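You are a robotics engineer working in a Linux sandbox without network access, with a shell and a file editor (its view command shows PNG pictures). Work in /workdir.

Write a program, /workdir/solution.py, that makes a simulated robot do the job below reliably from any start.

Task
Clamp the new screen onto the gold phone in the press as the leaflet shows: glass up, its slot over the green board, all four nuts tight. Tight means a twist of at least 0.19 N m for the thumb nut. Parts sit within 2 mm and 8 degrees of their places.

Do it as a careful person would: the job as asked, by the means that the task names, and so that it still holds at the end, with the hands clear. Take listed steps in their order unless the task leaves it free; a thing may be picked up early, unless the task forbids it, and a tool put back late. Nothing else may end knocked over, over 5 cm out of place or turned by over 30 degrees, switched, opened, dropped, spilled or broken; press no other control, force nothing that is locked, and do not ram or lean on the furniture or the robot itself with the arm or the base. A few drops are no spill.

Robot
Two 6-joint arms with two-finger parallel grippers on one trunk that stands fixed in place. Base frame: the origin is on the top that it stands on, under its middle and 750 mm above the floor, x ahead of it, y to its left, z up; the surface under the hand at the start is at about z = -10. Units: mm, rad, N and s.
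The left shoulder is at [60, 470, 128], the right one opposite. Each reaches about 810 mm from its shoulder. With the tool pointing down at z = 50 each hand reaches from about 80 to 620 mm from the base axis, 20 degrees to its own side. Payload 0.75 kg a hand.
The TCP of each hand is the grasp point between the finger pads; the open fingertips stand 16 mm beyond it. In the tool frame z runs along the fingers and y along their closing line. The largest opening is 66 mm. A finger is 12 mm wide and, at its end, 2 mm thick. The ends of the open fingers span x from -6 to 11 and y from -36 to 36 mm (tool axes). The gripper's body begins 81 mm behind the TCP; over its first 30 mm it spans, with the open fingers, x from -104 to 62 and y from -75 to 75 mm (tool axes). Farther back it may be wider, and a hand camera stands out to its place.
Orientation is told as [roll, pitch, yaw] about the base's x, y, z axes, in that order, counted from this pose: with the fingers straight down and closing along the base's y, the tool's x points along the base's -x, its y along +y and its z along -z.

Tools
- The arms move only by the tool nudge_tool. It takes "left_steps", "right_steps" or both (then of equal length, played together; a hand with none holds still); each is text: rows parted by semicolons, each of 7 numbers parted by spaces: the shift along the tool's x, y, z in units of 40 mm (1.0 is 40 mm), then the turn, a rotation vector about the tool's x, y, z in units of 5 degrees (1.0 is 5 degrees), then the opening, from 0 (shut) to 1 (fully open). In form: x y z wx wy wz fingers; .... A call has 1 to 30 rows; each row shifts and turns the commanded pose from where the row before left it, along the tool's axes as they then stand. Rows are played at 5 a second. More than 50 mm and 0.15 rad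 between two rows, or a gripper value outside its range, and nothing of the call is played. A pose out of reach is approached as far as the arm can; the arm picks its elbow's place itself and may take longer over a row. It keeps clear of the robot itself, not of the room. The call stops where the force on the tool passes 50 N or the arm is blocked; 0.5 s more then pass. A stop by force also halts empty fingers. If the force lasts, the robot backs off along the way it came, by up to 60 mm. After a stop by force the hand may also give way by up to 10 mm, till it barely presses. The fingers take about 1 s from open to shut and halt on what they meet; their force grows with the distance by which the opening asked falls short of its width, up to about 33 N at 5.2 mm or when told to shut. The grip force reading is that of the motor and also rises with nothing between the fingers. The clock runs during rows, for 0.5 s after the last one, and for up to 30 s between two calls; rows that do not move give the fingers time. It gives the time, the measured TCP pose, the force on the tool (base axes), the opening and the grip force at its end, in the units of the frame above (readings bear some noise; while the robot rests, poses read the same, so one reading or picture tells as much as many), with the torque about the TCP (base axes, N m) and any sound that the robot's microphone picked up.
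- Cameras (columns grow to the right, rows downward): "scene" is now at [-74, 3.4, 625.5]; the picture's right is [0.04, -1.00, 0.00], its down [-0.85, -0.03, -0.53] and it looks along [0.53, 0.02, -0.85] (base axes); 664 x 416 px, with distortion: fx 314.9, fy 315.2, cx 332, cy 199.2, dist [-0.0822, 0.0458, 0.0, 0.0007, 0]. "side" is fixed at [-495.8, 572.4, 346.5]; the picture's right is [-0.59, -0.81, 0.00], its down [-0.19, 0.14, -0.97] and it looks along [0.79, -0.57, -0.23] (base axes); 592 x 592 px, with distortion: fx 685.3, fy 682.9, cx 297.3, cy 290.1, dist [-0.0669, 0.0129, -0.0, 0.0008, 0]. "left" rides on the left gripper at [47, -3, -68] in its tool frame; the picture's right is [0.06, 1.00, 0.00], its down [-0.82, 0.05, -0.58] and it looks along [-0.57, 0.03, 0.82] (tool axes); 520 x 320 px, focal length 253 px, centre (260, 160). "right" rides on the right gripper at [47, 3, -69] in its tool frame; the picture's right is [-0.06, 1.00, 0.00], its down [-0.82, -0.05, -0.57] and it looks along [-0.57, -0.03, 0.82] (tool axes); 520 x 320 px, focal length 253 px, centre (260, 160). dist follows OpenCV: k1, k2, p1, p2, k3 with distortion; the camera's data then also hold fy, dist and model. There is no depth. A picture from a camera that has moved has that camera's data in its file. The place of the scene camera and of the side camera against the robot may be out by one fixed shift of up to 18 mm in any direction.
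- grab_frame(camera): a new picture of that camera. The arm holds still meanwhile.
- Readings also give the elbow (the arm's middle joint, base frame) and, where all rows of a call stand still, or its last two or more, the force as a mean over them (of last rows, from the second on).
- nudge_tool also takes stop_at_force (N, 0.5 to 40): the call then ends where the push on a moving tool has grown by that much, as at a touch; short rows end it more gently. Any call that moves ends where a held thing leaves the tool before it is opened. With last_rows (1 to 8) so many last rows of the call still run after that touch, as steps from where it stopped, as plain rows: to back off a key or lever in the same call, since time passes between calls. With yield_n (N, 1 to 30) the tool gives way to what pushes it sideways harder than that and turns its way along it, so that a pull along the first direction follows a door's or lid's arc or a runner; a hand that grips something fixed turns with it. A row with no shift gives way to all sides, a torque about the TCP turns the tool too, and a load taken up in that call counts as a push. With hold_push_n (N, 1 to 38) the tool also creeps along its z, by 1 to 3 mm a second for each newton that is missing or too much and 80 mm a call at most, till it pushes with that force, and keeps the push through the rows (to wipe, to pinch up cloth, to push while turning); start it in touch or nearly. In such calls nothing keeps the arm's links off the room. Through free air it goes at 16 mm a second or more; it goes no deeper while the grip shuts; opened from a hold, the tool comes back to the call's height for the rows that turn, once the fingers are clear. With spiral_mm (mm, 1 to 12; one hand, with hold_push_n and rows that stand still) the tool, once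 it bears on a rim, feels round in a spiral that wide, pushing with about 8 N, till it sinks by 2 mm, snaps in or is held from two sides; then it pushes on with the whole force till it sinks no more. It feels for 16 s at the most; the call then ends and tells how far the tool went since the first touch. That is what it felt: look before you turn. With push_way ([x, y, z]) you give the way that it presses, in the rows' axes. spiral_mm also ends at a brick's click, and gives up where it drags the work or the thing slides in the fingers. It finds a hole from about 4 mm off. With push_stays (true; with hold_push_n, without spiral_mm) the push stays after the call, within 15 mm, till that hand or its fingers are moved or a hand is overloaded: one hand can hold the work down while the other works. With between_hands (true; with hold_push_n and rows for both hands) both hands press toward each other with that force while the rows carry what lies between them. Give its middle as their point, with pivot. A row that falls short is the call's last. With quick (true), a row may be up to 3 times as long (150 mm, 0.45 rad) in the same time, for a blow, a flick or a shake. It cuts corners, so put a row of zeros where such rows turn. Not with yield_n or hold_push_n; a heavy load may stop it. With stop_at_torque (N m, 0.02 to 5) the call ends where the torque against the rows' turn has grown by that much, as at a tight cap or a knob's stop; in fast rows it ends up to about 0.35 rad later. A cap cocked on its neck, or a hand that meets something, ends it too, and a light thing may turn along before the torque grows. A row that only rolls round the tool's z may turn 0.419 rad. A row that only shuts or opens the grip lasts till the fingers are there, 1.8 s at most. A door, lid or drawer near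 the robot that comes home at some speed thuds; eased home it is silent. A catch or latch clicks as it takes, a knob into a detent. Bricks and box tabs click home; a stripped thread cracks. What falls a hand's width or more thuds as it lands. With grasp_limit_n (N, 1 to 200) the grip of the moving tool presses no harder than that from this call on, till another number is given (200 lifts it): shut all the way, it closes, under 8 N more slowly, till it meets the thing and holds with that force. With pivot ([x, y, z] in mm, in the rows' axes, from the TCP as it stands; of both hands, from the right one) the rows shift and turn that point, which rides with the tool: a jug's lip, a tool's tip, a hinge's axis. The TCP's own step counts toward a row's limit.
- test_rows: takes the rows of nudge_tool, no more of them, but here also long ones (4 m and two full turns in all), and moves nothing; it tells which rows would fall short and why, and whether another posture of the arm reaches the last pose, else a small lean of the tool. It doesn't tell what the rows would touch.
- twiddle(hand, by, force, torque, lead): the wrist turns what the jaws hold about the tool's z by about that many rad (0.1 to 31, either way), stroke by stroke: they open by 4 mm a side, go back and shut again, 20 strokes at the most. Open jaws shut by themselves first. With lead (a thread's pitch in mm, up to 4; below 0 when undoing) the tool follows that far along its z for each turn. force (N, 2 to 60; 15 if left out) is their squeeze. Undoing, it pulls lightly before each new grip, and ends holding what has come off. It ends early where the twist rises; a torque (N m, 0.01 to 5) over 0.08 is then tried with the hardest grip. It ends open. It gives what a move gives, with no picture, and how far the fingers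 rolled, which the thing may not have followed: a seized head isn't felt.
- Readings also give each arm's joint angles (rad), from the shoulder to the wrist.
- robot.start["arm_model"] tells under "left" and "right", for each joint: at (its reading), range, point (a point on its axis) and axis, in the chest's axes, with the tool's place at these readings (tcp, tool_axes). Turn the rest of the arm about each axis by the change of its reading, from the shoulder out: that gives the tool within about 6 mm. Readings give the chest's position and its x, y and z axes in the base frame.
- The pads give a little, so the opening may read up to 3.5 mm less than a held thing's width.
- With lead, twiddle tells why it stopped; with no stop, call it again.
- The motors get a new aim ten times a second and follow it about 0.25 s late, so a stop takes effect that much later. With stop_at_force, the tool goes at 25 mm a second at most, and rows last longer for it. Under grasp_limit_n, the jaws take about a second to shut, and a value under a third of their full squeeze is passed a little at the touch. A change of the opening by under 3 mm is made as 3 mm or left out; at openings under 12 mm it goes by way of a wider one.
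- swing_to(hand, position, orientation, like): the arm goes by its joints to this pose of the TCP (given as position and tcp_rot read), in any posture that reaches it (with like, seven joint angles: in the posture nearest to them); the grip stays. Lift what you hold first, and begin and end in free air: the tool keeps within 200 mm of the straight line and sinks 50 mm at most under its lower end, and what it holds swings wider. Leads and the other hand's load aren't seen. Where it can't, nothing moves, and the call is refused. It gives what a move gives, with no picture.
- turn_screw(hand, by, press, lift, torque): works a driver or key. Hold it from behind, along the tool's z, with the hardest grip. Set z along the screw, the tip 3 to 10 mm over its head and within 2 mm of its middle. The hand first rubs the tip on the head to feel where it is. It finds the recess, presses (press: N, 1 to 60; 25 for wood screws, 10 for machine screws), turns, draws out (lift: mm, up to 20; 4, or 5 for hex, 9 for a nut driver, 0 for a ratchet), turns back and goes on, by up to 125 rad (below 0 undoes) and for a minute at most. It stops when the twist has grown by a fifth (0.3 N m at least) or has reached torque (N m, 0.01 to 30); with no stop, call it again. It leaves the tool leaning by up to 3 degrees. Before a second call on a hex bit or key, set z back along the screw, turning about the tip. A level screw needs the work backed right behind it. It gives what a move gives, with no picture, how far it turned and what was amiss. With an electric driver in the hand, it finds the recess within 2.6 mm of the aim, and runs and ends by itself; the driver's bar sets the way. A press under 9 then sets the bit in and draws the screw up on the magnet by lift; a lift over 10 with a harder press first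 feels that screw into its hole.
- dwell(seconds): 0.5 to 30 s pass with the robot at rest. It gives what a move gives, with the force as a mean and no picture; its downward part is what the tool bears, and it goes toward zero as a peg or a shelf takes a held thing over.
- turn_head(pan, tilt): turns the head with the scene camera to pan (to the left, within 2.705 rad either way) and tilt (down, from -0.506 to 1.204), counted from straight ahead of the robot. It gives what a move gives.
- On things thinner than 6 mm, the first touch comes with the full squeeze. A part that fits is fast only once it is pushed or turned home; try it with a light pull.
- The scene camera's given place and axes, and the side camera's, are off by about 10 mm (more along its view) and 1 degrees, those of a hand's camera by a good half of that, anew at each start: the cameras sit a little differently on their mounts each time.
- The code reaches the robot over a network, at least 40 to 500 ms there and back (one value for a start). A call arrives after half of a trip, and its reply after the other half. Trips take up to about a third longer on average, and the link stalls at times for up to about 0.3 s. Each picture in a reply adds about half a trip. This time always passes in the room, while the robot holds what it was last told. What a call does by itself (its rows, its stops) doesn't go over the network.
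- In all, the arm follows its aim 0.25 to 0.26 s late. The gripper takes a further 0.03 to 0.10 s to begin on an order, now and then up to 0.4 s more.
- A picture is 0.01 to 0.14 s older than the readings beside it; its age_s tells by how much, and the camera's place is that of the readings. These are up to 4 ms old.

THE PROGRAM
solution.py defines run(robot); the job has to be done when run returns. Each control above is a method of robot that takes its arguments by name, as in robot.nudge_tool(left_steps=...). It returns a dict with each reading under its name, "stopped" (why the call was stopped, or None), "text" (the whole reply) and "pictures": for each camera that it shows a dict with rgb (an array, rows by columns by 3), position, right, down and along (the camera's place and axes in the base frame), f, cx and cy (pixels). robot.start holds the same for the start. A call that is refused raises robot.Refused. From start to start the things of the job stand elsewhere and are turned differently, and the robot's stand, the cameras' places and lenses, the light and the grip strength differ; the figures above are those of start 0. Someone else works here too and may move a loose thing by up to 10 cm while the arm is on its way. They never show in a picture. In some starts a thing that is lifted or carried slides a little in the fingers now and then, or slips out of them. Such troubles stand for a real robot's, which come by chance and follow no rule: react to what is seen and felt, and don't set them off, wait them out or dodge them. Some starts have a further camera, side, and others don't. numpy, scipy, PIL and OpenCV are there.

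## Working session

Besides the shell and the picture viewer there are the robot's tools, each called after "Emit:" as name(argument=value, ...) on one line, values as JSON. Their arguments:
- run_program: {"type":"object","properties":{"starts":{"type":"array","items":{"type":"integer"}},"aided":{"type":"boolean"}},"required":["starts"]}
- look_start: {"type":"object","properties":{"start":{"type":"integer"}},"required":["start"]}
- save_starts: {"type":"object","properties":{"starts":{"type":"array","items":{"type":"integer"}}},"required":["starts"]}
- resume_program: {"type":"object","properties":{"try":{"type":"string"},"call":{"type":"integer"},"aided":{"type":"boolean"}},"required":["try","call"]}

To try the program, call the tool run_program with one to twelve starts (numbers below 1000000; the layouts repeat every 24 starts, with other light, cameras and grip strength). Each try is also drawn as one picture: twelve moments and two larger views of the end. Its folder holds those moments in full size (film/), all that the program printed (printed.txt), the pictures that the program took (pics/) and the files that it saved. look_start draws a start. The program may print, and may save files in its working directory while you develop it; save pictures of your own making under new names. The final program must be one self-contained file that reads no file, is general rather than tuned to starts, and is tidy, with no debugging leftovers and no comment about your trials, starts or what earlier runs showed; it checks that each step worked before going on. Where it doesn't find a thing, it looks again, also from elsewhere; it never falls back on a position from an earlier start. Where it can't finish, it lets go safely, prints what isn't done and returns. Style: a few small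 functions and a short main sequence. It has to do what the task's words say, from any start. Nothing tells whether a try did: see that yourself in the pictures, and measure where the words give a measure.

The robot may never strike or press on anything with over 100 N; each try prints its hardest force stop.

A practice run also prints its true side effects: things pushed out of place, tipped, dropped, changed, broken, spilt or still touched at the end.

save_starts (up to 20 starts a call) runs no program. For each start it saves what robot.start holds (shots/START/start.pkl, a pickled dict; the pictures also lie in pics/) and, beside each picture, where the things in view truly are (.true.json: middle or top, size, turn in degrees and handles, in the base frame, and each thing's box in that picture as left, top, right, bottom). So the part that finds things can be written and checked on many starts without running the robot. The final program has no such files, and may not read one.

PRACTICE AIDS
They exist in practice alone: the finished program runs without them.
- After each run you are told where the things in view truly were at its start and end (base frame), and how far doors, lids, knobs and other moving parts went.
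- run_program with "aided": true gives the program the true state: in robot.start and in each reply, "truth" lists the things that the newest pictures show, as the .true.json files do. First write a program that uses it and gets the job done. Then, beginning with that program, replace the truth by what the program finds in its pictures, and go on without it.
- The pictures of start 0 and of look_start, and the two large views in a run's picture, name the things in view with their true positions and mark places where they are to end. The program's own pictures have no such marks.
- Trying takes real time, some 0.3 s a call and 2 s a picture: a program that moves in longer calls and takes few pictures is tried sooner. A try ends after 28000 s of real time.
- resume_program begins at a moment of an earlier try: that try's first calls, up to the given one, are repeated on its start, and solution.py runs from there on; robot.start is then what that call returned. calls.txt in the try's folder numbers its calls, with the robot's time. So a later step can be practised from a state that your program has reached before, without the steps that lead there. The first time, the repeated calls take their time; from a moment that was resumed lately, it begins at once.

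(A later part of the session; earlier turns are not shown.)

```bash
cd /workdir && cat src/d_world.py
```

```text
# ---------------------------------------------------------------- the bench

SEATS = {"peg": [level((x, y, DECK - 9)) for x, y in HOLES],
         **{part: [level((0, 0, DECK + height))] for part, height in STACK.items()},
         "bar": [level((x, 0, DECK + 28.6), pi / 2) for x in (31, -31)],
         "washer": [level((x, y, DECK + 38.8)) for x, y in STUDS],
         "nut": [level((x, y, DECK + 53)) for x, y in STUDS]}
COUNTS = {"phone": 1, "screen": 1, "pad": 1, "bar": 2, "tray": 1, "plate": 1, "nut": 4, "peg": 6, "washer": 4}
LEANS = [pose((0, 0, 7 * steep), np.multiply(turn, steep))
         for steep in (1, 2) for turn in ((0.2, 0, 0), (-0.2, 0, 0), (0, 0.12, 0), (0, -0.12, 0))]
LEAST = {"peg": 0.7, "toppled peg": 0.25}
SWEEP = {"right": [(390, -430, 0), (190, -570, -0.6), (230, -450, 0), (390, -250, 0), (230, -250, 0),
                   (30, -200, -0.4), (60, -200, 1.5), (110, -50, 0), (250, -50, 0), (390, -50, 0)],
         "left": [(390, 310, 0), (230, 310, 0), (70, 300, -0.3), (60, 250, -1.5), (110, 130, 0),
                  (250, 130, 0), (390, 130, 0)]}
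OUTSKIRTS = {"right": [], "left": [(250, 620, 0.5), (390, 490, 0)]}


def aslant(frame):
    return norm(frame[:2, 2]) > 0.05


class Thing:
    """A thing's pose, and the doubt about it."""

    def __init__(self, kind, scale, frame):
        self.kind, self.scale, self.frame, self.quality, self.surveyed = kind, scale, frame, 1, False
        self.part, self.shape, self.body = kind.split()[-1], scaled(kind, scale), body(kind) * scale
        self.forget()

    def forget(self):
        if self.kind in SLABS and aslant(self.frame):
            self.doubt = spread(5, 5, 6, 0.1, 0.07, 0.06)
        else:
            self.frame = level(self.frame[:3, 3], 0 if self.kind in ROUNDS else bearing(self.frame[:, 0]))
            height, slant = {"peg": (4, 0.003), "toppled peg": (2.5, 0.08)}.get(self.kind, (1.5, 0.003))
            self.doubt = spread(4, 4, height, 0.003, slant, 0.06)

    def refit(self, view, slop):
        """Moves the pose to where a view shows the thing, if it does; gives the share of edges met."""
        doubt = self.doubt + spread(0.3, 0.3, 0.3, 0.002, 0.002, 0.003)
        frame, share, doubt = view.fit(self.shape, self.frame, doubt, slop)
        if share < 0.55:
            return 0
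        self.frame, self.doubt = frame, doubt
        return share

    def rate(self, view, slop):
        """Refits the thing, and tells how well the view bears it out."""
        return self.refit(view, slop) * contrast(view, self.shape, self.frame)

    def refind(self, view):
        """Looks for the thing at its place, and then around it; tells whether it is there."""
        for slop in (4, 10):
            if self.rate(view, slop) > 0.3:
                return True
            self.forget()
        return False

    def shown(self, view):
        return (view.read(view.free, view.pixels(self.points())) > 0.99).mean()

    def points(self):
        return apply(self.frame, self.body)

    def upright(self):
        """The pose of the part itself, which is the thing's own unless it has toppled."""
        return self.frame if self.kind == self.part else self.frame @ sized(TOPPLED, self.scale)

    def solid(self, margin=0):
        low, high = (self.body.min(0) - margin) * (1, 1, 0), self.body.max(0) + margin
        return solid(self.frame, low, high, high[0] if self.kind in ROUNDS else 0)

    def overlaps(self, other):
        """Whether two sightings claim the same place; a peg may well be on top of a washer."""
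        if {self.part, other.part} == {"peg", "washer"}:
            return False
        middle = np.array([(*self.frame[:2, 3], other.frame[2, 3])])
        return gaps(middle, [other.solid()])[0] < (10 if self.part == other.part == "peg" else 4)


def solid(frame, low, high, rounding=0.0):
    """An obstacle: a box between two corners in a frame, its upright edges rounded."""
    half = np.subtract(high, low) / 2 - (rounding, rounding, 0)
    return inv(frame @ pose(np.add(low, high) / 2)), half, rounding


def post(frame, x, y, radius, height):
    return solid(frame, (x - radius, y - radius, 0), (x + radius, y + radius, height), radius)


def gaps(points, solids):
    """How near a cloud of points comes to each of these obstacles."""
    frames, halves, roundings = (np.array(column) for column in zip(*solids))
    x, y, z = np.moveaxis(abs(frames[:, :3, :3] @ points.T + frames[:, :3, 3:]) - halves[..., None], 1, 0)
    return np.maximum(np.hypot(np.maximum(x, 0), np.maximum(y, 0)) - roundings[:, None], z).min(1)


class Bench:
    """The robot, and what it knows of the press and of the loose things around it."""

    def __init__(self, robot):
        self.robot, self.arms = robot, [Arm(robot, "right"), Arm(robot, "left")]
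        for arm in self.arms:
            park(arm, -5)
            measure_mount(arm)
        fit = calibrate(robot, self.arms)
        self.scale, self.table, self.press = fit.scale, fit.press[2, 3], Thing("press", fit.scale, fit.press)
        self.active = self.holder = self.load = None
        self.seen, self.fitted, self.cradle, self.doubted, self.tight = [], [], [], [], []
        self.setbacks = self.play = self.rounds = 0
        self.press.shape = self.assembly
        self.leaflet, self.corner = self.find_leaflet(), self.find_corner(self.arms[0])

    def find_leaflet(self):
        view = scene_view(self.robot)
        frame = view.fit(self.press.shape, self.press.frame,
                         spread(10, 10, 14, 0.015, 0.015, 0.015), 25, view.camera)[0]
        view.camera = self.press.frame @ inv(frame) @ view.camera
        for guess in likely_poses(view, "leaflet", self.scale, self.floor, 12, 3):
            leaflet = Thing("leaflet", self.scale, guess)
            if leaflet.refit(view, 12):
                return leaflet
        raise Trouble("the leaflet is not in view")

    def find_corner(self, arm):
        """The table's far right corner, where two walls meet."""
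        arm.move(level((300, -380, self.table + 230), -0.5))
        view, shape = arm.look(), scaled("corner", 1)
        x, y, yaws = block(range(560, 900, 12), range(-950, -450, 12), np.linspace(-0.3, 0.3, 25)).T
        guess = view.match(shape, np.array([0, 0, 2000]), np.c_[x, y, self.floor(x, y)], yaws, 12)[0][0]
        return view.fit(shape, guess, spread(10, 10, 0.1, 0.001, 0.001, 0.05), 15)[0]

    def assembly(self, eye):
        """The edges that an eye in the press's frame sees of it, and of the bars and washers on it."""
        rows = scaled("press", self.scale)(eye)
        for thing in (Thing(kind, self.scale, seat) for kind, seat in self.fitted):
            rows = rows[~hidden(rows[:, :3], thing.points(), eye)]
            if thing.kind in ("bar", "washer"):
                colour, count = (RED, 50) if thing.kind == "bar" else (YELLOW, 14)
                rows = np.vstack([rows, edges(silhouette(thing.points(), eye), colour, count)])
        return rows

    def see_press(self, view):
        """Takes the press's pose from a view, if it shows it near where it was."""
        return self.press.refit(view, 5)

    def follow_press(self, view):
        """Takes the press's pose from a view after a hand has worked on it."""
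        self.press.forget()
        self.press.refit(view, 12)

    def find_press(self):
        """Looks for the press from above, in case it has been moved; gives the view that shows it."""
        old = self.press.frame
        arm = min((arm for arm in self.arms if not (self.load and self.load.arm is arm)),
                  key=lambda arm: norm(arm.outward(old)))
        shifts = block(range(-130, 131, 5), range(-130, 131, 5), np.linspace(-0.8, 0.8, 27))
        places, yaws = old[:3, 3] + shifts * (1, 1, 0), bearing(old[:, 0]) + shifts[:, 2]
        self.use(arm)
        arm.opening = FULL_OPENING
        for swing in (0, 0.8, -0.8):
            arm.travel(arm.viewpoint(old[:3, 3], 200, 50, swing), self.table + CLEAR)
            view = arm.look()
            guesses = [old, *distinct(view.match(self.assembly, apply(inv(old), view.eye), places, yaws, 4), 4)]
            self.press.forget()
            frames = [view.fit(self.assembly, guess, self.press.doubt, 5)[0] for guess in guesses]
            self.press.frame = max(frames, key=lambda frame: contrast(view, self.assembly, frame))
            if self.see_press(view) > 0.6:
                return view
        self.press.frame = old
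        raise Trouble("the press was not found again")

    def miss(self, view, part, seat, play=0.3):
        """The way to a seat from the part that a view shows on it, about this much higher or lower."""
        thing = Thing(part, self.scale, self.press.frame @ seat)
        thing.doubt[2, 2] = play ** 2
        if not thing.refit(view, 5):
            return np.full(3, np.inf)
        return (self.press.frame @ seat - thing.frame)[:3, 3]

    def seated(self, view, part, seat):
        return norm(self.miss(view, part, seat, 0.3 if part == "peg" else 1.4)) < 4

    def present(self, view, part, seat):
        """Whether a seat has its peg or nut. Of one that was put there, the colour of its top is proof enough."""
        top = ring(0, 0, 34, 3.5) if part == "peg" else ring(0, 0, 13, 9)
        top = apply(self.press.frame @ seat, self.scale * top)
        taller = self.studs() + [thing.points() for thing in self.placed() if thing.kind in ("bar", "washer", "nut")]
        shown = view.read(view.without(taller * (part == "peg")).free, view.pixels(top)) > 0.99
        deck = apply(self.press.frame, self.scale * oblong(165, 105, DECK))
        gold, grey = (view.read(view.log, view.pixels(points)) @ GOLD for points in (top, deck))
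        likely = shown.sum() < 8 or (np.median(gold[shown]) > np.median(grey) + 0.2) == (part == "peg")
        return self.seated(view, part, seat) or self.taken(part, seat) and likely and not self.missing("phone")

    def take_stock(self, part):
        """Looks at the press anew, and counts its pegs or nuts unless a stray slab covers them."""
        view = self.find_press()
        slabs = (thing for kind in filter(self.missing, STACK) for thing in self.sightings(view, kind))
        if not any(thing.quality > 0.6 and thing.overlaps(self.press) for thing in slabs):
            seats = [seat for kind, seat in self.fitted if kind == part] + self.vacant(part)
            found = [(part, seat) for seat in seats if self.present(view, part, seat)]
            self.fitted = sorted(found + [entry for entry in self.fitted if entry[0] != part],
                                 key=lambda entry: entry[1][2, 3])
        self.update(view)

    def use(self, arm):
        """Clears the table's middle of the other arm."""
        if self.active not in (None, arm):
            park(self.active, self.table)
        self.active = arm

    def placed(self):
        return [Thing(kind, self.scale, self.press.frame @ seat) for kind, seat in self.fitted]

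    def taken(self, part, seat):
        return any(kind == part and apart(seat, other) < 1 for kind, other in self.fitted)

    def vacant(self, part):
        seats = (sized(seat, self.scale) for seat in SEATS[part])
        return [seat for seat in seats if not self.taken(part, seat)]

    def missing(self, part):
        return COUNTS[part] - sum(kind == part for kind, _ in self.fitted)

    def loose(self, wanted=None):
        """The best sightings that agree with each other and with the number of parts in the kit."""
        chosen = []
        for part in COUNTS:
            rivals = [thing for thing in self.seen if thing.part == part]
            room = len(chosen) + self.missing(part)
            for thing in sorted(rivals, key=lambda rival: -rival.quality):
                if len(chosen) < room and not any(map(thing.overlaps, chosen)):
                    chosen.append(thing)
        return [thing for thing in chosen if wanted in (None, thing.part)]

    def studs(self):
        """The studs' upper ends, which stand taller than the pegs."""
        return [apply(self.press.frame, self.scale * np.vstack([ring(x, y, z, 4) for z in (DECK + 27, STUD_TOP)]))
                for x, y in STUDS]

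    def own_body(self):
        """The robot's mast and the feet of its arms."""
        table = level((0, 0, self.table))
        found = [post(table, 0, 0, 64, 15), post(table, 0, 0, 50, 105), post(table, 0, 0, 32, 600)]
        for y in (-470, 470):
            found += [solid(np.eye(4), (-167, y - 110, -30), (167, y + 110, 0)),
                      post(np.eye(4), 60, y, 100, 18), post(np.eye(4), 60, y, 70, 160)]
        return found

    def fixtures(self):
        size = self.scale
        walls = [solid(self.corner, (-900, -300, 0), (0, 20, 700)), solid(self.corner, (-15, 0, 0), (300, 1500, 700))]
        leaflet = solid(self.leaflet.frame @ SLOPE, (0, -222 * size, -150), (330, 222 * size, 3))
        studs = [post(self.press.frame, x * size, y * size, 4.3, STUD_TOP * size) for x, y in STUDS]
        ribs = [solid(cradle.frame, size * np.array([x - 3, -20, 0]), size * np.array([x + 3, 20, 11]))
                for cradle in self.cradle for x in (-37, 37)]
        return [leaflet, self.press.solid(), *studs, *walls, *ribs, *self.own_body()]

    def room(self, points):
        return gaps(points, self.fixtures()).min()

    def solids(self, without=None):
        """All obstacles. A nut that only rests on its stud gets a wide berth; fingers may brush the stack."""
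        placed = [thing.solid(6 * (thing.kind == "nut") - 2 * (thing.kind in STACK)) for thing in self.placed()
                  if thing.kind not in STACK or self.missing("peg")]
        return self.fixtures() + placed + [thing.solid() for thing in self.loose() if thing is not without]

    def floor(self, x, y):
        """The height of the table, the screen's cradle, the press or its stack at these places."""
        heights = np.full(x.shape, self.table)
        for thing in [*self.cradle, self.press] + [thing for thing in self.placed() if thing.kind in STACK]:
            local = apply(inv(thing.frame), np.stack([x, y, heights], -1))
            heights[(abs(local) < thing.body.max(0))[..., :2].all(-1)] = thing.points()[:, 2].max()
        return heights

    def merit(self, view, thing):
        """How far to trust a sighting.

        The other slabs have the plate's outline, but less red in their faces. Much looks like a
        toppled peg from aside, or on other ground than wood.
        """
        quality = thing.rate(view, 5 if thing.kind in SLABS else 2)
        if thing.kind == "plate":
            face = view.read(view.log, view.pixels(apply(thing.frame, oblong(70, 25, 10))))
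            quality *= np.percentile(face[:, 0], 70) > np.median(view.log[view.free > 0, 0]) - 0.3
        if thing.kind == "toppled peg":
            warmth = view.log @ (1, 0, -1, 0)
            around = view.read(warmth, view.pixels(apply(thing.frame, oblong(50, 28, 0, 14))))
            on_wood = np.mean(around > np.percentile(warmth[view.free > 0], 75) - 0.3)
            quality -= 0.25 * (1 - on_wood) * (not thing.overlaps(self.press))
            quality -= 0.25 * apart(thing.frame, view.camera) / view.eye[2]
        return quality * (self.room(thing.points().mean(0)[None]) > 0)

    def sightings(self, view, kind):
        lift = SLABS["cradle"][2] * (kind == "screen" and not self.cradle)
        taken = [thing for thing in self.placed() if thing.kind in kind]
        guesses = likely_poses(view, kind, self.scale, lambda x, y: self.floor(x, y) + lift,
                               *((5, 3) if kind in SLABS else (2, 8)))
        if kind == "toppled peg":
            guesses += [guess @ level((1, 0, 0), pi) for guess in guesses]
        if kind in STACK and guesses and self.merit(view, Thing(kind, self.scale, guesses[0])) < 0.8:
            guesses += [guesses[0] @ lean for lean in LEANS]
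        for guess in guesses:
            thing = Thing(kind, self.scale, guess)
            quality = self.merit(view, thing) - 0.1 * aslant(guess)
            if quality > (0.6 if aslant(guess) else LEAST.get(kind, 0.35)) and not any(map(thing.overlaps, taken)):
                doubts = sum(old.kind == kind and thing.overlaps(old) for old in self.doubted)
                thing.quality = quality - doubts * (0.3 if kind == "peg" else 0.1)
                yield thing

    def update(self, view):
        """Takes in what a view shows of the loose things, and drops those that are gone."""
        self.leaflet.forget()
        self.leaflet.refit(view, 15)
        view = view.without([self.leaflet.points(), *self.studs()])
        for kind in [part for part in COUNTS if self.missing(part)] + ["toppled peg"] * bool(self.missing("peg")):
            fresh = list(self.sightings(view, kind))
            for thing in [thing for thing in self.seen if thing.kind == kind]:
                again = max((new for new in fresh if apart(thing.frame, new.frame) < 12),
                            key=lambda new: new.quality, default=None)
                fresh = [new for new in fresh if apart(thing.frame, new.frame) >= 12]
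                plain = thing.shown(view) > 0.9 and apart(thing.frame, view.camera) < 0.7 * view.eye[2]
                if again and again.quality > thing.quality - 0.1:
                    thing.frame, thing.doubt, thing.quality = again.frame, again.doubt, again.quality
                elif plain and not again and Thing(kind, self.scale, thing.frame).rate(view, 4) < 0.3:
                    self.seen.remove(thing)
            self.seen += fresh

    def doubt(self, thing):
        """Drops a sighting that led nowhere; others at its place count for less from now on."""
        self.seen = [other for other in self.seen if other is not thing]
        self.doubted.append(thing)

    def take(self, thing):
        self.seen = [other for other in self.seen if not other.overlaps(thing)]

    def survey(self):
        """Looks over the whole table, from those stations that are clear of the walls."""
        self.seen = []
        for arm in self.arms:
            self.use(arm)
            arm.grip(FULL_OPENING)
            for x, y, yaw in OUTSKIRTS[arm.name] * (self.setbacks > 0) + SWEEP[arm.name]:
                station = arm.within_reach(level((x, y, self.table + 210), yaw) @ pose(turn=(0, 0.15, 0)))
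                if self.room(apply(station, GRIPPER)) > 5:
                    arm.travel(station, self.table + CLEAR)
                    self.update(arm.look())
        for thing in self.loose():
            thing.surveyed = True
            if thing.kind == "screen" and not self.cradle:
                self.cradle = [Thing("cradle", self.scale, at_height(thing.frame, self.table))]

    def find(self, part):
        """The loose parts of a kind. A poor sighting counts only if the whole table offers no better one."""
        def trusted():
            return [thing for thing in self.loose(part) if thing.quality > 0.7 or thing.surveyed]

        if not trusted():
            self.survey()
        if not trusted():
            raise Trouble("no loose %s is in view" % part)
        return trusted()
```

```bash
cd /workdir && cat src/e_plan.py src/h_job.py
```

```text
# ---------------------------------------------------------------- choosing how to move a part

WIDTHS = {"peg": 11.6, "washer": 20, "nut": 26, **{kind: size[1] for kind, size in SLABS.items()}}
PITCHES = [0, -0.15, -0.3, 0.3, -0.45, 0.45, -0.6, 0.6, -0.72, 0.72]
OVER_PEGS, OVER_STUDS = 45, 82
MARGIN = 9
Move = namedtuple("Move", "cost arm thing style pick goals")


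def hand_cloud(opening):
    fingers = [finger_corners(opening, side, up) for side in (1, -1) for up in range(0, 66, 8)]
    middles = [(corners[:2] + corners[:1:-1]) / 2 for corners in fingers]
    return np.vstack([GRIPPER, *fingers, *middles])


def width_of(thing, grip):
    """A thing's width between the fingers, which may hold a toppled peg by its ends."""
    return thing.scale * (ROUNDS["peg"][-1][0] if abs(grip[1, 2]) > 0.7 else WIDTHS[thing.part])


def opening_for(thing, grip=pose()):
    return min(width_of(thing, grip) + 12, FULL_OPENING)


def variants(part, frame):
    """The poses in which a part looks as it does in this one."""
    count = 24 if part in ROUNDS else 1 if part == "screen" else 2
    return [frame @ level((0, 0, 0), 2 * pi * index / count) for index in range(count)]


def handholds(kind):
    """The places in a thing's frame at which the fingers may take it, each with its cost."""
    if kind == "toppled peg":
        return [(level((4, 0, 0)), 0)] + [(level((-2, y, -2), pi / 2), 1 + abs(y) / 2) for y in (0, 2.5, -2.5)]
    return [(level((x, 0, 0)), abs(x) / 5) for x in ((0, 18, -18, 35, -35) if kind in SLABS else (0,))]


def grasps(bench, thing, pitch, handhold):
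    """The hand's poses at which it takes a thing with its fingers so pitched; a peg is held above the stack."""
    peg = 17 if bench.missing("phone") else 23.5 if bench.missing("screen") else 25
    heights = {"peg": peg * thing.scale, "toppled peg": 3 - 4 * abs(pitch), "screen": -1.5, "pad": 1,
               "plate": 2, "bar": 3.5, "washer": -1}
    middle = thing.frame @ handhold
    lowest = middle[2, 3] - abs(middle[2, 1]) * WIDTHS[thing.part] / 2
    height = max(heights.get(thing.kind, 0) + 6 * abs(np.sin(pitch)), bench.table - lowest - 0.5 + 10 * abs(pitch))
    tilt = pose((0, 0, height), (0, pitch, 0)) @ pose((2.5 + 3 * np.tan(pitch) * (thing.kind != "peg"), 0, 0))
    return [frame @ tilt for frame in variants("peg" if thing.kind in ROUNDS else "slab", middle)]


def ranked(bench, arm, hands, opening, solids, height):
    """Yields the cost and pose of those hand poses that are clear and in reach, the easiest first."""
    cloud, costed = hand_cloud(opening), []
    for hand in hands:
        over = raised(hand, max(bench.table + height - hand[2, 3], 10))
        span = max(norm(arm.outward(hand)), norm(arm.outward(over)))
        if span < SPAN:
            points = apply(hand, cloud)
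            room = np.r_[gaps(points, solids), points[:len(GRIPPER), 2].min() - bench.table]
            roll = wrapped(bearing(np.cross(hand[:3, 1], (0, 0, 1))) - bearing(arm.outward(hand)))
            cost = 8 * np.exp(-room / 3).sum() + 0.25 * abs(roll) + max(0, span - 555) / 20
            cost += 3 * np.arccos(np.clip(hand[2, 2], -1, 1)) + 1.5 * (gaps(arm.sight_line(hand), solids).min() < 5)
            cost += 2 * np.random.random() * (bench.setbacks > 1)  # what keeps failing is tried another way
            costed += [(cost, hand, over)] * int(room.min() > 0.5)
    for margin, (cost, hand, over) in product((MARGIN, 0), sorted(costed, key=lambda entry: entry[0])):
        near = gaps(apply(hand, cloud), bench.own_body()).min() < 50 or arm.outward(hand)[0] < 70
        if (margin or near) and arm.reaches(hand) and arm.reaches(over):
            if not near or arm.allowed(over, hand, margin):
                yield cost + 4 * (not margin), hand


def ways_to_put(bench, arm, thing, grip, goals):
    hands, solids = [goal @ inv(grip) for goal in goals], bench.solids(without=thing)
    return ranked(bench, arm, hands, opening_for(thing, grip), solids, OVER_STUDS)


def best_move(bench, things, goals):
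    """The easiest way to take one of these things to one of these poses with a single grasp."""
    best = Move(np.inf, *[None] * 5)
    for (handhold, extra), pitch, arm, thing in product(handholds(things[0].kind), PITCHES, bench.arms, things):
        if 3 * abs(pitch) + extra < best.cost:
            hands, solids = grasps(bench, thing, pitch, handhold), bench.solids(without=thing)
            picks = ranked(bench, arm, hands, opening_for(thing, inv(hands[0]) @ thing.upright()), solids, OVER_PEGS)
            for cost, pick in islice(picks, 1 if thing.kind in ROUNDS else 2):
                cost += extra + 0.3 * (arm is not bench.active) + 4 * (1 - thing.quality)
                grip = inv(pick) @ thing.upright()
                cost += 4 * max(0, -grip[0, 2]) * (thing.part == "peg")  # leaning to the camera, it hides its pin
                if cost < best.cost:
                    cost += next(ways_to_put(bench, arm, thing, grip, goals), [np.inf])[0]
                if cost < best.cost:
                    best = Move(cost, arm, thing, (pitch, handhold), pick, goals)
    return best


def free_spots(bench, kind):
    """Yields a part at empty places of the table, first those near the press and far from the mast."""
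    solids = bench.solids() + [cradle.solid() for cradle in bench.cradle]
    places = sorted(block(range(130, 480, 35), range(-350, 280, 35), bench.table),
                    key=lambda place: norm(place - bench.press.frame[:3, 3]) + 3 * max(0, 235 - place[0]))
    for place, yaw in product(places, [0] if kind in ROUNDS else np.arange(8) * pi / 4):
        spot = Thing(kind, bench.scale, level(place, yaw))
        if gaps(np.vstack([spot.points(), (spot.points() + place) / 2]), solids).min() > 28:
            yield spot


def next_move(bench, things, goals):
    """A move to the goal, or else to a place on the table from which the goal is easier to reach."""
    upright = [thing for thing in things if thing.kind == thing.part]
    if not upright:  # a toppled peg is first stood up
        goals = [goal for spot in islice(free_spots(bench, "peg"), 0, 24, 3) for goal in variants("peg", spot.frame)]
    things = upright or things
    best = best_move(bench, things, goals)
    relay = best.cost > 12 and best_move(bench, things, [thing.upright() for thing in things]).arm
    for spot in islice(free_spots(bench, things[0].kind), 40 if relay else 0):
        onward = best_move(bench, [spot], goals).cost
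        if onward < (12 if upright else 8.5):
            move = best_move(bench, things, variants(spot.part, spot.upright()))
            if move.cost + onward + 2 < best.cost:
                return move
    if best.arm is None:
        bench.doubt(things[-1])
        raise Trouble("no grasp takes a %s to its place" % things[0].part)
    return best


# ---------------------------------------------------------------- the job

def free_seats(bench, part):
    """The poses on the press that are open to a part; the screen's slot goes over the phone's board."""
    if part == "screen":
        return np.array([raised(dict(bench.fitted)["phone"], 8 * bench.scale)])
    return np.array([variant for seat in bench.vacant(part) for variant in variants(part, seat)])


def install(bench):
    """Takes the next part to the press, by way of a free place on the table if no single grasp will do."""
    if not bench.missing("peg") and bench.missing("bar") == COUNTS["bar"]:
        bench.take_stock("peg")  # the pegs sit loosely, and any touch may have thrown one out
    part = next(filter(bench.missing, SEATS))
    seats = free_seats(bench, part)
    for _ in range(9):
        goals = bench.press.frame @ seats
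        move = next_move(bench, bench.find(part), goals)
        if not pick(bench, move):
            continue
        if move.goals is goals:
            return fit_in(bench, seats)
        if not set_down(bench, move.goals):
            break
    raise Trouble("the %s cannot be brought to the press" % part)


def let_go(bench):
    """Lays down what a hand holds, and takes both hands clear of the work."""
    if bench.load:
        bench.load.arm.grip(0)
    if bench.load and bench.load.arm.width > 3:
        kind = "toppled peg" if bench.load.part == "peg" and bench.load.grip[2, 2] < 0.8 else bench.load.part
        any(set_down(bench, variants(spot.part, spot.upright())) for spot in free_spots(bench, kind))
    bench.load = None
    if bench.active:
        bench.active.grip(bench.active.width + 12)
        bench.active.move(above(bench, bench.active, bench.active.hand))
    let_up(bench)


def advance(bench):
    """Does the next step; after a mishap it looks over the press anew and tries again."""
    for bench.setbacks in range(12):
        try:
            if bench.setbacks:
                let_go(bench)
                bench.take_stock("peg" if bench.missing("bar") == COUNTS["bar"] else "nut")
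            return install(bench) if any(map(bench.missing, SEATS)) else turn_next_nut(bench)
        except (Trouble, bench.robot.Refused) as trouble:
            print("Setback: %s." % trouble)
    raise Trouble("a step failed again and again")


def clamp(bench):
    for _ in range(90):
        advance(bench)
        if len(bench.tight) == COUNTS["nut"]:
            let_go(bench)
            return bench.take_stock("peg")
    raise Trouble("the work keeps coming undone")


def report(bench):
    left = ["a %s is not in its place" % part for part in filter(bench.missing, SEATS)]
    left += ["the nuts are not all tight"] * (len(bench.tight) < COUNTS["nut"])
    print("Not done: %s." % "; ".join(left) if left else "The screen is clamped and all four nuts are tight.")


def run(robot):
    try:
        bench = Bench(robot)
    except (Trouble, robot.Refused) as trouble:
        return print("Nothing is done, since %s." % trouble)
    try:
        clamp(bench)
    except (Trouble, robot.Refused) as trouble:
        print("Stopping, since %s." % trouble)
    with suppress(Trouble, robot.Refused):
        let_go(bench)
        bench.use(None)
    report(bench)
```

```bash
cd /workdir && cat src/f_act.py
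```

```text
# ---------------------------------------------------------------- handling parts

CARRY = 110
DRIFT = 0.6  # a hand that is pushed down strays away from its shoulder
SQUEEZE = {"screen": 12, "pad": 10, "phone": 20}


def above(bench, arm, frame):
    """The nearest pose over this one at which the hand and its load clear the low things."""
    cloud = GRIPPER if bench.load is None else np.vstack([GRIPPER, bench.load.points()])
    lowest = min(frame[2, 3], apply(frame, cloud)[:, 2].min())
    return arm.within_reach(raised(frame, max(0, bench.table + CARRY - lowest)))


def carry(bench, arm, target):
    """Takes the hand to a place above a pose, over the low things and round the tall ones."""
    bench.use(arm)
    cloud = np.vstack([hand_cloud(arm.width)] + ([bench.load.points()] if bench.load else []))
    ends = [above(bench, arm, frame) for frame in (arm.hand, target)]
    round_about = [arm.within_reach(level((260, end[1, 3], end[2, 3]), bearing(end[:, 0]))) for end in ends]

    def room(way):
        path, solids = [arm.posture(way[0])], bench.fixtures()
        with suppress(Trouble):
            for frame in way[1:]:
                path += arm.route(path[-1], frame, 35)
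            return min(gaps(apply(arm.forward(joints + arm.offsets)[0], cloud), solids).min() for joints in path)
        return -np.inf

    arm.move(*max([ends, [ends[0], *round_about, ends[1]]], key=lambda way: min(room(way), 12) - len(way)))


def aim(arm, point, place, tolerance):
    """Brings a point of the hand's frame over a place.

    The arm never comes to rest twice at quite the same spot, so each further miss counts for less.
    """
    count = 1
    for _ in range(5):
        miss = (place - apply(arm.hand, point))[:2]
        if norm(miss) < tolerance * count:
            break
        if norm(miss) > 4:
            arm.move(pose((*miss, 0)) @ arm.hand)
        else:
            arm.trim(point, miss / count)
            count += 1


class Load:
    """A part in a hand."""

    def __init__(self, bench, arm, thing, grip):
        self.bench, self.arm, self.thing, self.part, self.grip = bench, arm, thing, thing.part, grip
        self.slide = spread(2, 0.3, {"pad": 0.1, "washer": 0.3}.get(self.part, 1), 0.005, 0.02, 0.005)
        self.doubt = self.slide / (4 if self.part == "peg" else (1, 1, 1, 1, 9, 1) if self.part in STACK else 1)

    @property
    def frame(self):
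        return self.arm.hand @ self.grip

    def points(self):
        return apply(self.grip, body(self.part) * self.thing.scale)

    def fit(self, view, doubt, slop, swivel=0.0):
        """Fits the part's outline near its last place; the rubber pad is narrower in the grip."""
        hand, kind = self.arm.hand, self.part
        guess = hand @ pose(turn=(0, swivel, 0)) @ self.grip
        return max((view.fit(scaled(kind, self.thing.scale * np.array([1, width, 1])), guess, doubt, slop, hand)
                    for width in ((0.97, 0.985, 0.955, 1) if kind == "pad" else (1,))), key=lambda fit: fit[1])

    def follow(self, view):
        """Follows the part where it has slid or swivelled in the fingers."""
        fits = [self.fit(view, self.doubt, 2 * self.doubt[0, 0] ** 0.5)]
        if fits[0][1] < 0.85:
            fits += [self.fit(view, self.slide, 4), self.fit(view, 9 * self.slide, 12)]
        if fits[0][1] < 0.5 and self.part == "peg":
            fits += [self.fit(view, spread(2, 0.3, 2, 0.005, 0.15, 0.005), 3, swivel)
                     for swivel in (0.3, -0.3, 0.6, -0.6, 0.9, -0.9)]
        frame, share, doubt = max(fits, key=lambda fit: fit[1] + 0.15 * (fit is fits[0]))
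        if share > (0.85 if self.part == "peg" and frame is not fits[0][0] else 0.6):
            self.grip, self.doubt = inv(self.arm.hand) @ frame, doubt + self.slide / 25

    def look(self):
        """Checks on the part, unless a stud hides it; gives the view past it."""
        view = self.arm.look()
        if not holds(self.arm, self.thing, self.grip):
            raise Trouble("the %s is not in the hand" % self.part)
        if self.bench.room(self.arm.sight_line(self.arm.hand)) > 4:
            self.follow(view)
        return view.without([apply(self.arm.hand, self.points())])


def holds(arm, thing, grip=pose()):
    return abs(arm.width + 1.5 - width_of(thing, grip)) < 4


def pick(bench, move):
    """Takes a thing up, if it still lies as the move has it; tells whether it did."""
    arm, thing, axis = move.arm, move.thing, move.thing.upright()[:3, 2]

    def target():
        return min(grasps(bench, thing, *move.style), key=lambda hand: norm((hand - move.pick)[:3, :3]))

    arm.opening = FULL_OPENING
    behind = above(bench, arm, move.pick @ pose((-35 * (thing.part in SLABS), 0, 0)))
    carry(bench, arm, behind if bench.room(apply(behind, hand_cloud(FULL_OPENING))) > 12 else move.pick)
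    bench.update(arm.look())
    shift, turn = norm(twist(inv(move.pick) @ target()).reshape(2, 3), axis=1)
    if thing not in bench.seen:
        bench.doubt(thing)
    if thing not in bench.loose() or shift > 10 or turn > 0.3 or axis @ thing.upright()[:3, 2] < 0:
        return False
    arm.grip(opening_for(thing, inv(target()) @ thing.upright()))
    top = thing.points()[:, 2].max() + 6
    arm.move(above(bench, arm, target()), at_height(target(), max(bench.table + OVER_PEGS, top + 25)))
    arm.move(at_height(target(), top))
    if not thing.refind(arm.look()):
        bench.doubt(thing)
        raise Trouble("the %s is not under the hand" % thing.part)
    aim(arm, PADS, apply(target(), PADS), 0.7 if thing.part in STACK else 1.5)
    flat = thing.kind == "screen" and thing.points()[:, 2].min() < bench.table + 4
    lower(arm, at_height(arm.hand, target()[2, 3] + (-0.5 if flat else 1.5)))
    if arm.hand[2, 3] > target()[2, 3] + 2 or not thing.refit(arm.look(), 3):
        raise Trouble("the fingers do not get round the %s" % thing.part)
    aim(arm, PADS, apply(target(), PADS), 1.5)
    grip = inv(target()) @ thing.upright()
    grip[[0, 2], 3] = (inv(arm.hand) @ thing.upright())[[0, 2], 3]
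    arm.grip(0, grasp_limit_n=SQUEEZE.get(thing.part, 200))
    if arm.width > width_of(thing, grip) + 1:  # fingertips that bear on the table can stall
        arm.ease()
        arm.grip(0)
    if arm.width < 3:
        bench.doubt(thing)
    bench.take(thing)
    bench.load = Load(bench, arm, thing, grip)
    arm.move(raised(arm.hand, 25))
    bench.load.look()
    return True


def lower(arm, goal):
    """Lowers the hand to a pose with a gentle push; tells whether it got down that far."""
    for beyond in (2.5, 4.5, 6.5):
        if arm.hand[2, 3] > goal[2, 3]:
            arm.push(raised(goal, -beyond))
        if arm.support > 8 or arm.stopped:
            break
    return arm.hand[2, 3] <= goal[2, 3]


def rest(arm):
    """Leaves a part that has been set down under a light push; let go from a hard one, it jolts the press."""
    arm.push(raised(arm.hand, -1.5))


def centre(bench, seat):
    """Sets the slab in the hand down anew till it lies in the middle of the room that the pegs leave it."""
    arm, part = bench.load.arm, bench.load.part
    for tolerance in (0.9, 1, 1.1, 1.3, 1.5, 1.7):
        arm.grip(0, grasp_limit_n=3)
        view, hand = arm.look(), arm.hand
        bench.see_press(view.without([apply(hand, bench.load.points())]))
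        miss = bench.miss(view, part, seat)
        if not tolerance < norm(miss[:2]) < 5:
            break
        arm.grip(0, grasp_limit_n=SQUEEZE.get(part, 200))
        arm.move(raised(hand, 5))
        aim(arm, PADS, apply(hand, PADS) + 0.7 * miss, 0.4)
        lower(arm, at_height(arm.hand, hand[2, 3] + 1.5))
        rest(arm)


def release(bench):
    """Lets a part settle in a slack grip before the fingers open."""
    load, bench.load = bench.load, None
    load.arm.grip(0, grasp_limit_n=3)
    load.arm.grip(opening_for(load.thing, load.grip))
    load.arm.move(raised(load.arm.hand, max(bench.table + OVER_STUDS + 4 - load.arm.hand[2, 3], 35)))
    load.arm.grip(FULL_OPENING)


def confirm(bench, part, seat):
    """Makes sure that a part lies on its seat, with further looks from above if need be."""
    arm, place = bench.active, apply(bench.press.frame, seat[:3, 3])
    bench.fitted.append((part, seat))
    for swing in (None, 0, 0.9, -0.9):
        if swing is not None:
            arm.travel(arm.viewpoint(place, 125, 40, swing), bench.table + CARRY + 5)
        view = arm.look()
        bench.see_press(view)
        if bench.seated(view, part, seat):
            return
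    bench.fitted.pop()
    raise Trouble("the %s does not lie on its seat" % part)


def approach(bench, target, height):
    """Brings the load to this height over its seat; tells whether the press was seen on the way."""
    load, arm = bench.load, bench.load.arm
    carry(bench, arm, target())
    bench.press.forget()
    seen = bench.see_press(load.look())
    if seen or load.part != "peg":
        arm.move(raised(target(), max(height + 14, bench.table + OVER_STUDS - 5 - target()[2, 3])))
        arm.move(raised(target(), height))
        seen = bench.see_press(load.look()) or seen
    return seen


def fit_in(bench, seats):
    """Puts the part in the hand onto one of these seats, which are given in the press's frame."""
    load, arm, part = bench.load, bench.load.arm, bench.load.part
    planned = next(ways_to_put(bench, arm, load.thing, load.grip, bench.press.frame @ seats), None)
    if planned is None:
        raise Trouble("the %s lies too far off in the hand" % part)
    seat = min(seats, key=lambda seat: norm(bench.press.frame @ seat @ inv(load.grip) - planned[1]))

    def target():
        return bench.press.frame @ seat @ inv(load.grip)

    depth = (DECK if part == "peg" else DECK + 27 if part in STACK else STUD_TOP) * bench.scale - seat[2, 3]
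    if not approach(bench, target, depth + 4):
        bench.find_press()
        if not approach(bench, target, depth + 4) and part == "peg":
            raise Trouble("the press is not where it was")
    wide = (1.007, 1.015, 1) if part == "peg" and not bench.missing("phone") else 1  # clear of the phone's edge
    for search in (0, 0, 1.2, -1.2, 2.2, -2.2):
        short = apply(level((0, 0, 0), bearing(arm.outward(target()))), (-DRIFT, 0, 0))
        place = apply(bench.press.frame, seat[:3, 3] * wide) + short + search * arm.hand[:3, 0]
        aim(arm, load.grip[:3, 3], place, 0.35 if part == "peg" else 0.5)
        last = -0.7 if part in ROUNDS else 2 + max(0, load.grip[2, 3])  # fingertips under a slab land on the stack
        aimed = arm.hand
        for height in np.linspace(depth - 1.2, last, int(depth // 15) + 2):
            if not lower(arm, at_height(arm.hand if part == "peg" else aimed, target()[2, 3] + height)):
                break
        if part in ("peg", "nut"):
            load.look()
        off = inv(bench.press.frame @ seat) @ load.frame
        if off[2, 2] < 0.97:
            raise Trouble("the %s has turned in the fingers" % part)
        if off[2, 3] < (2 + abs(search) / 3 if part == "nut" else max(3.5, depth - 9)) and norm(off[:2, 3]) < 4:
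            if part in STACK:
                lower(arm, at_height(arm.hand, target()[2, 3] + last + 1))
            rest(arm)
            if part in ("pad", "plate"):
                centre(bench, seat)
            release(bench)
            return confirm(bench, part, seat)
        arm.move(raised(arm.hand, 12))
        arm.move(raised(target(), depth + 4))
        bench.see_press(load.look())
    raise Trouble("the %s does not go in" % part)


def set_down(bench, goals):
    """Puts the part in the hand on the table at one of these poses, if it can."""
    load, arm = bench.load, bench.load.arm
    for _, planned in ways_to_put(bench, arm, load.thing, load.grip, goals):
        goal = planned @ load.grip
        carry(bench, arm, planned)
        arm.move(raised(planned, 30))
        load.follow(arm.look())
        arm.move(raised(goal @ inv(load.grip), 10))
        lower(arm, at_height(arm.hand, (goal @ inv(load.grip))[2, 3] + 1.5))
        release(bench)
        bench.update(arm.look())
        return True
    return False
```

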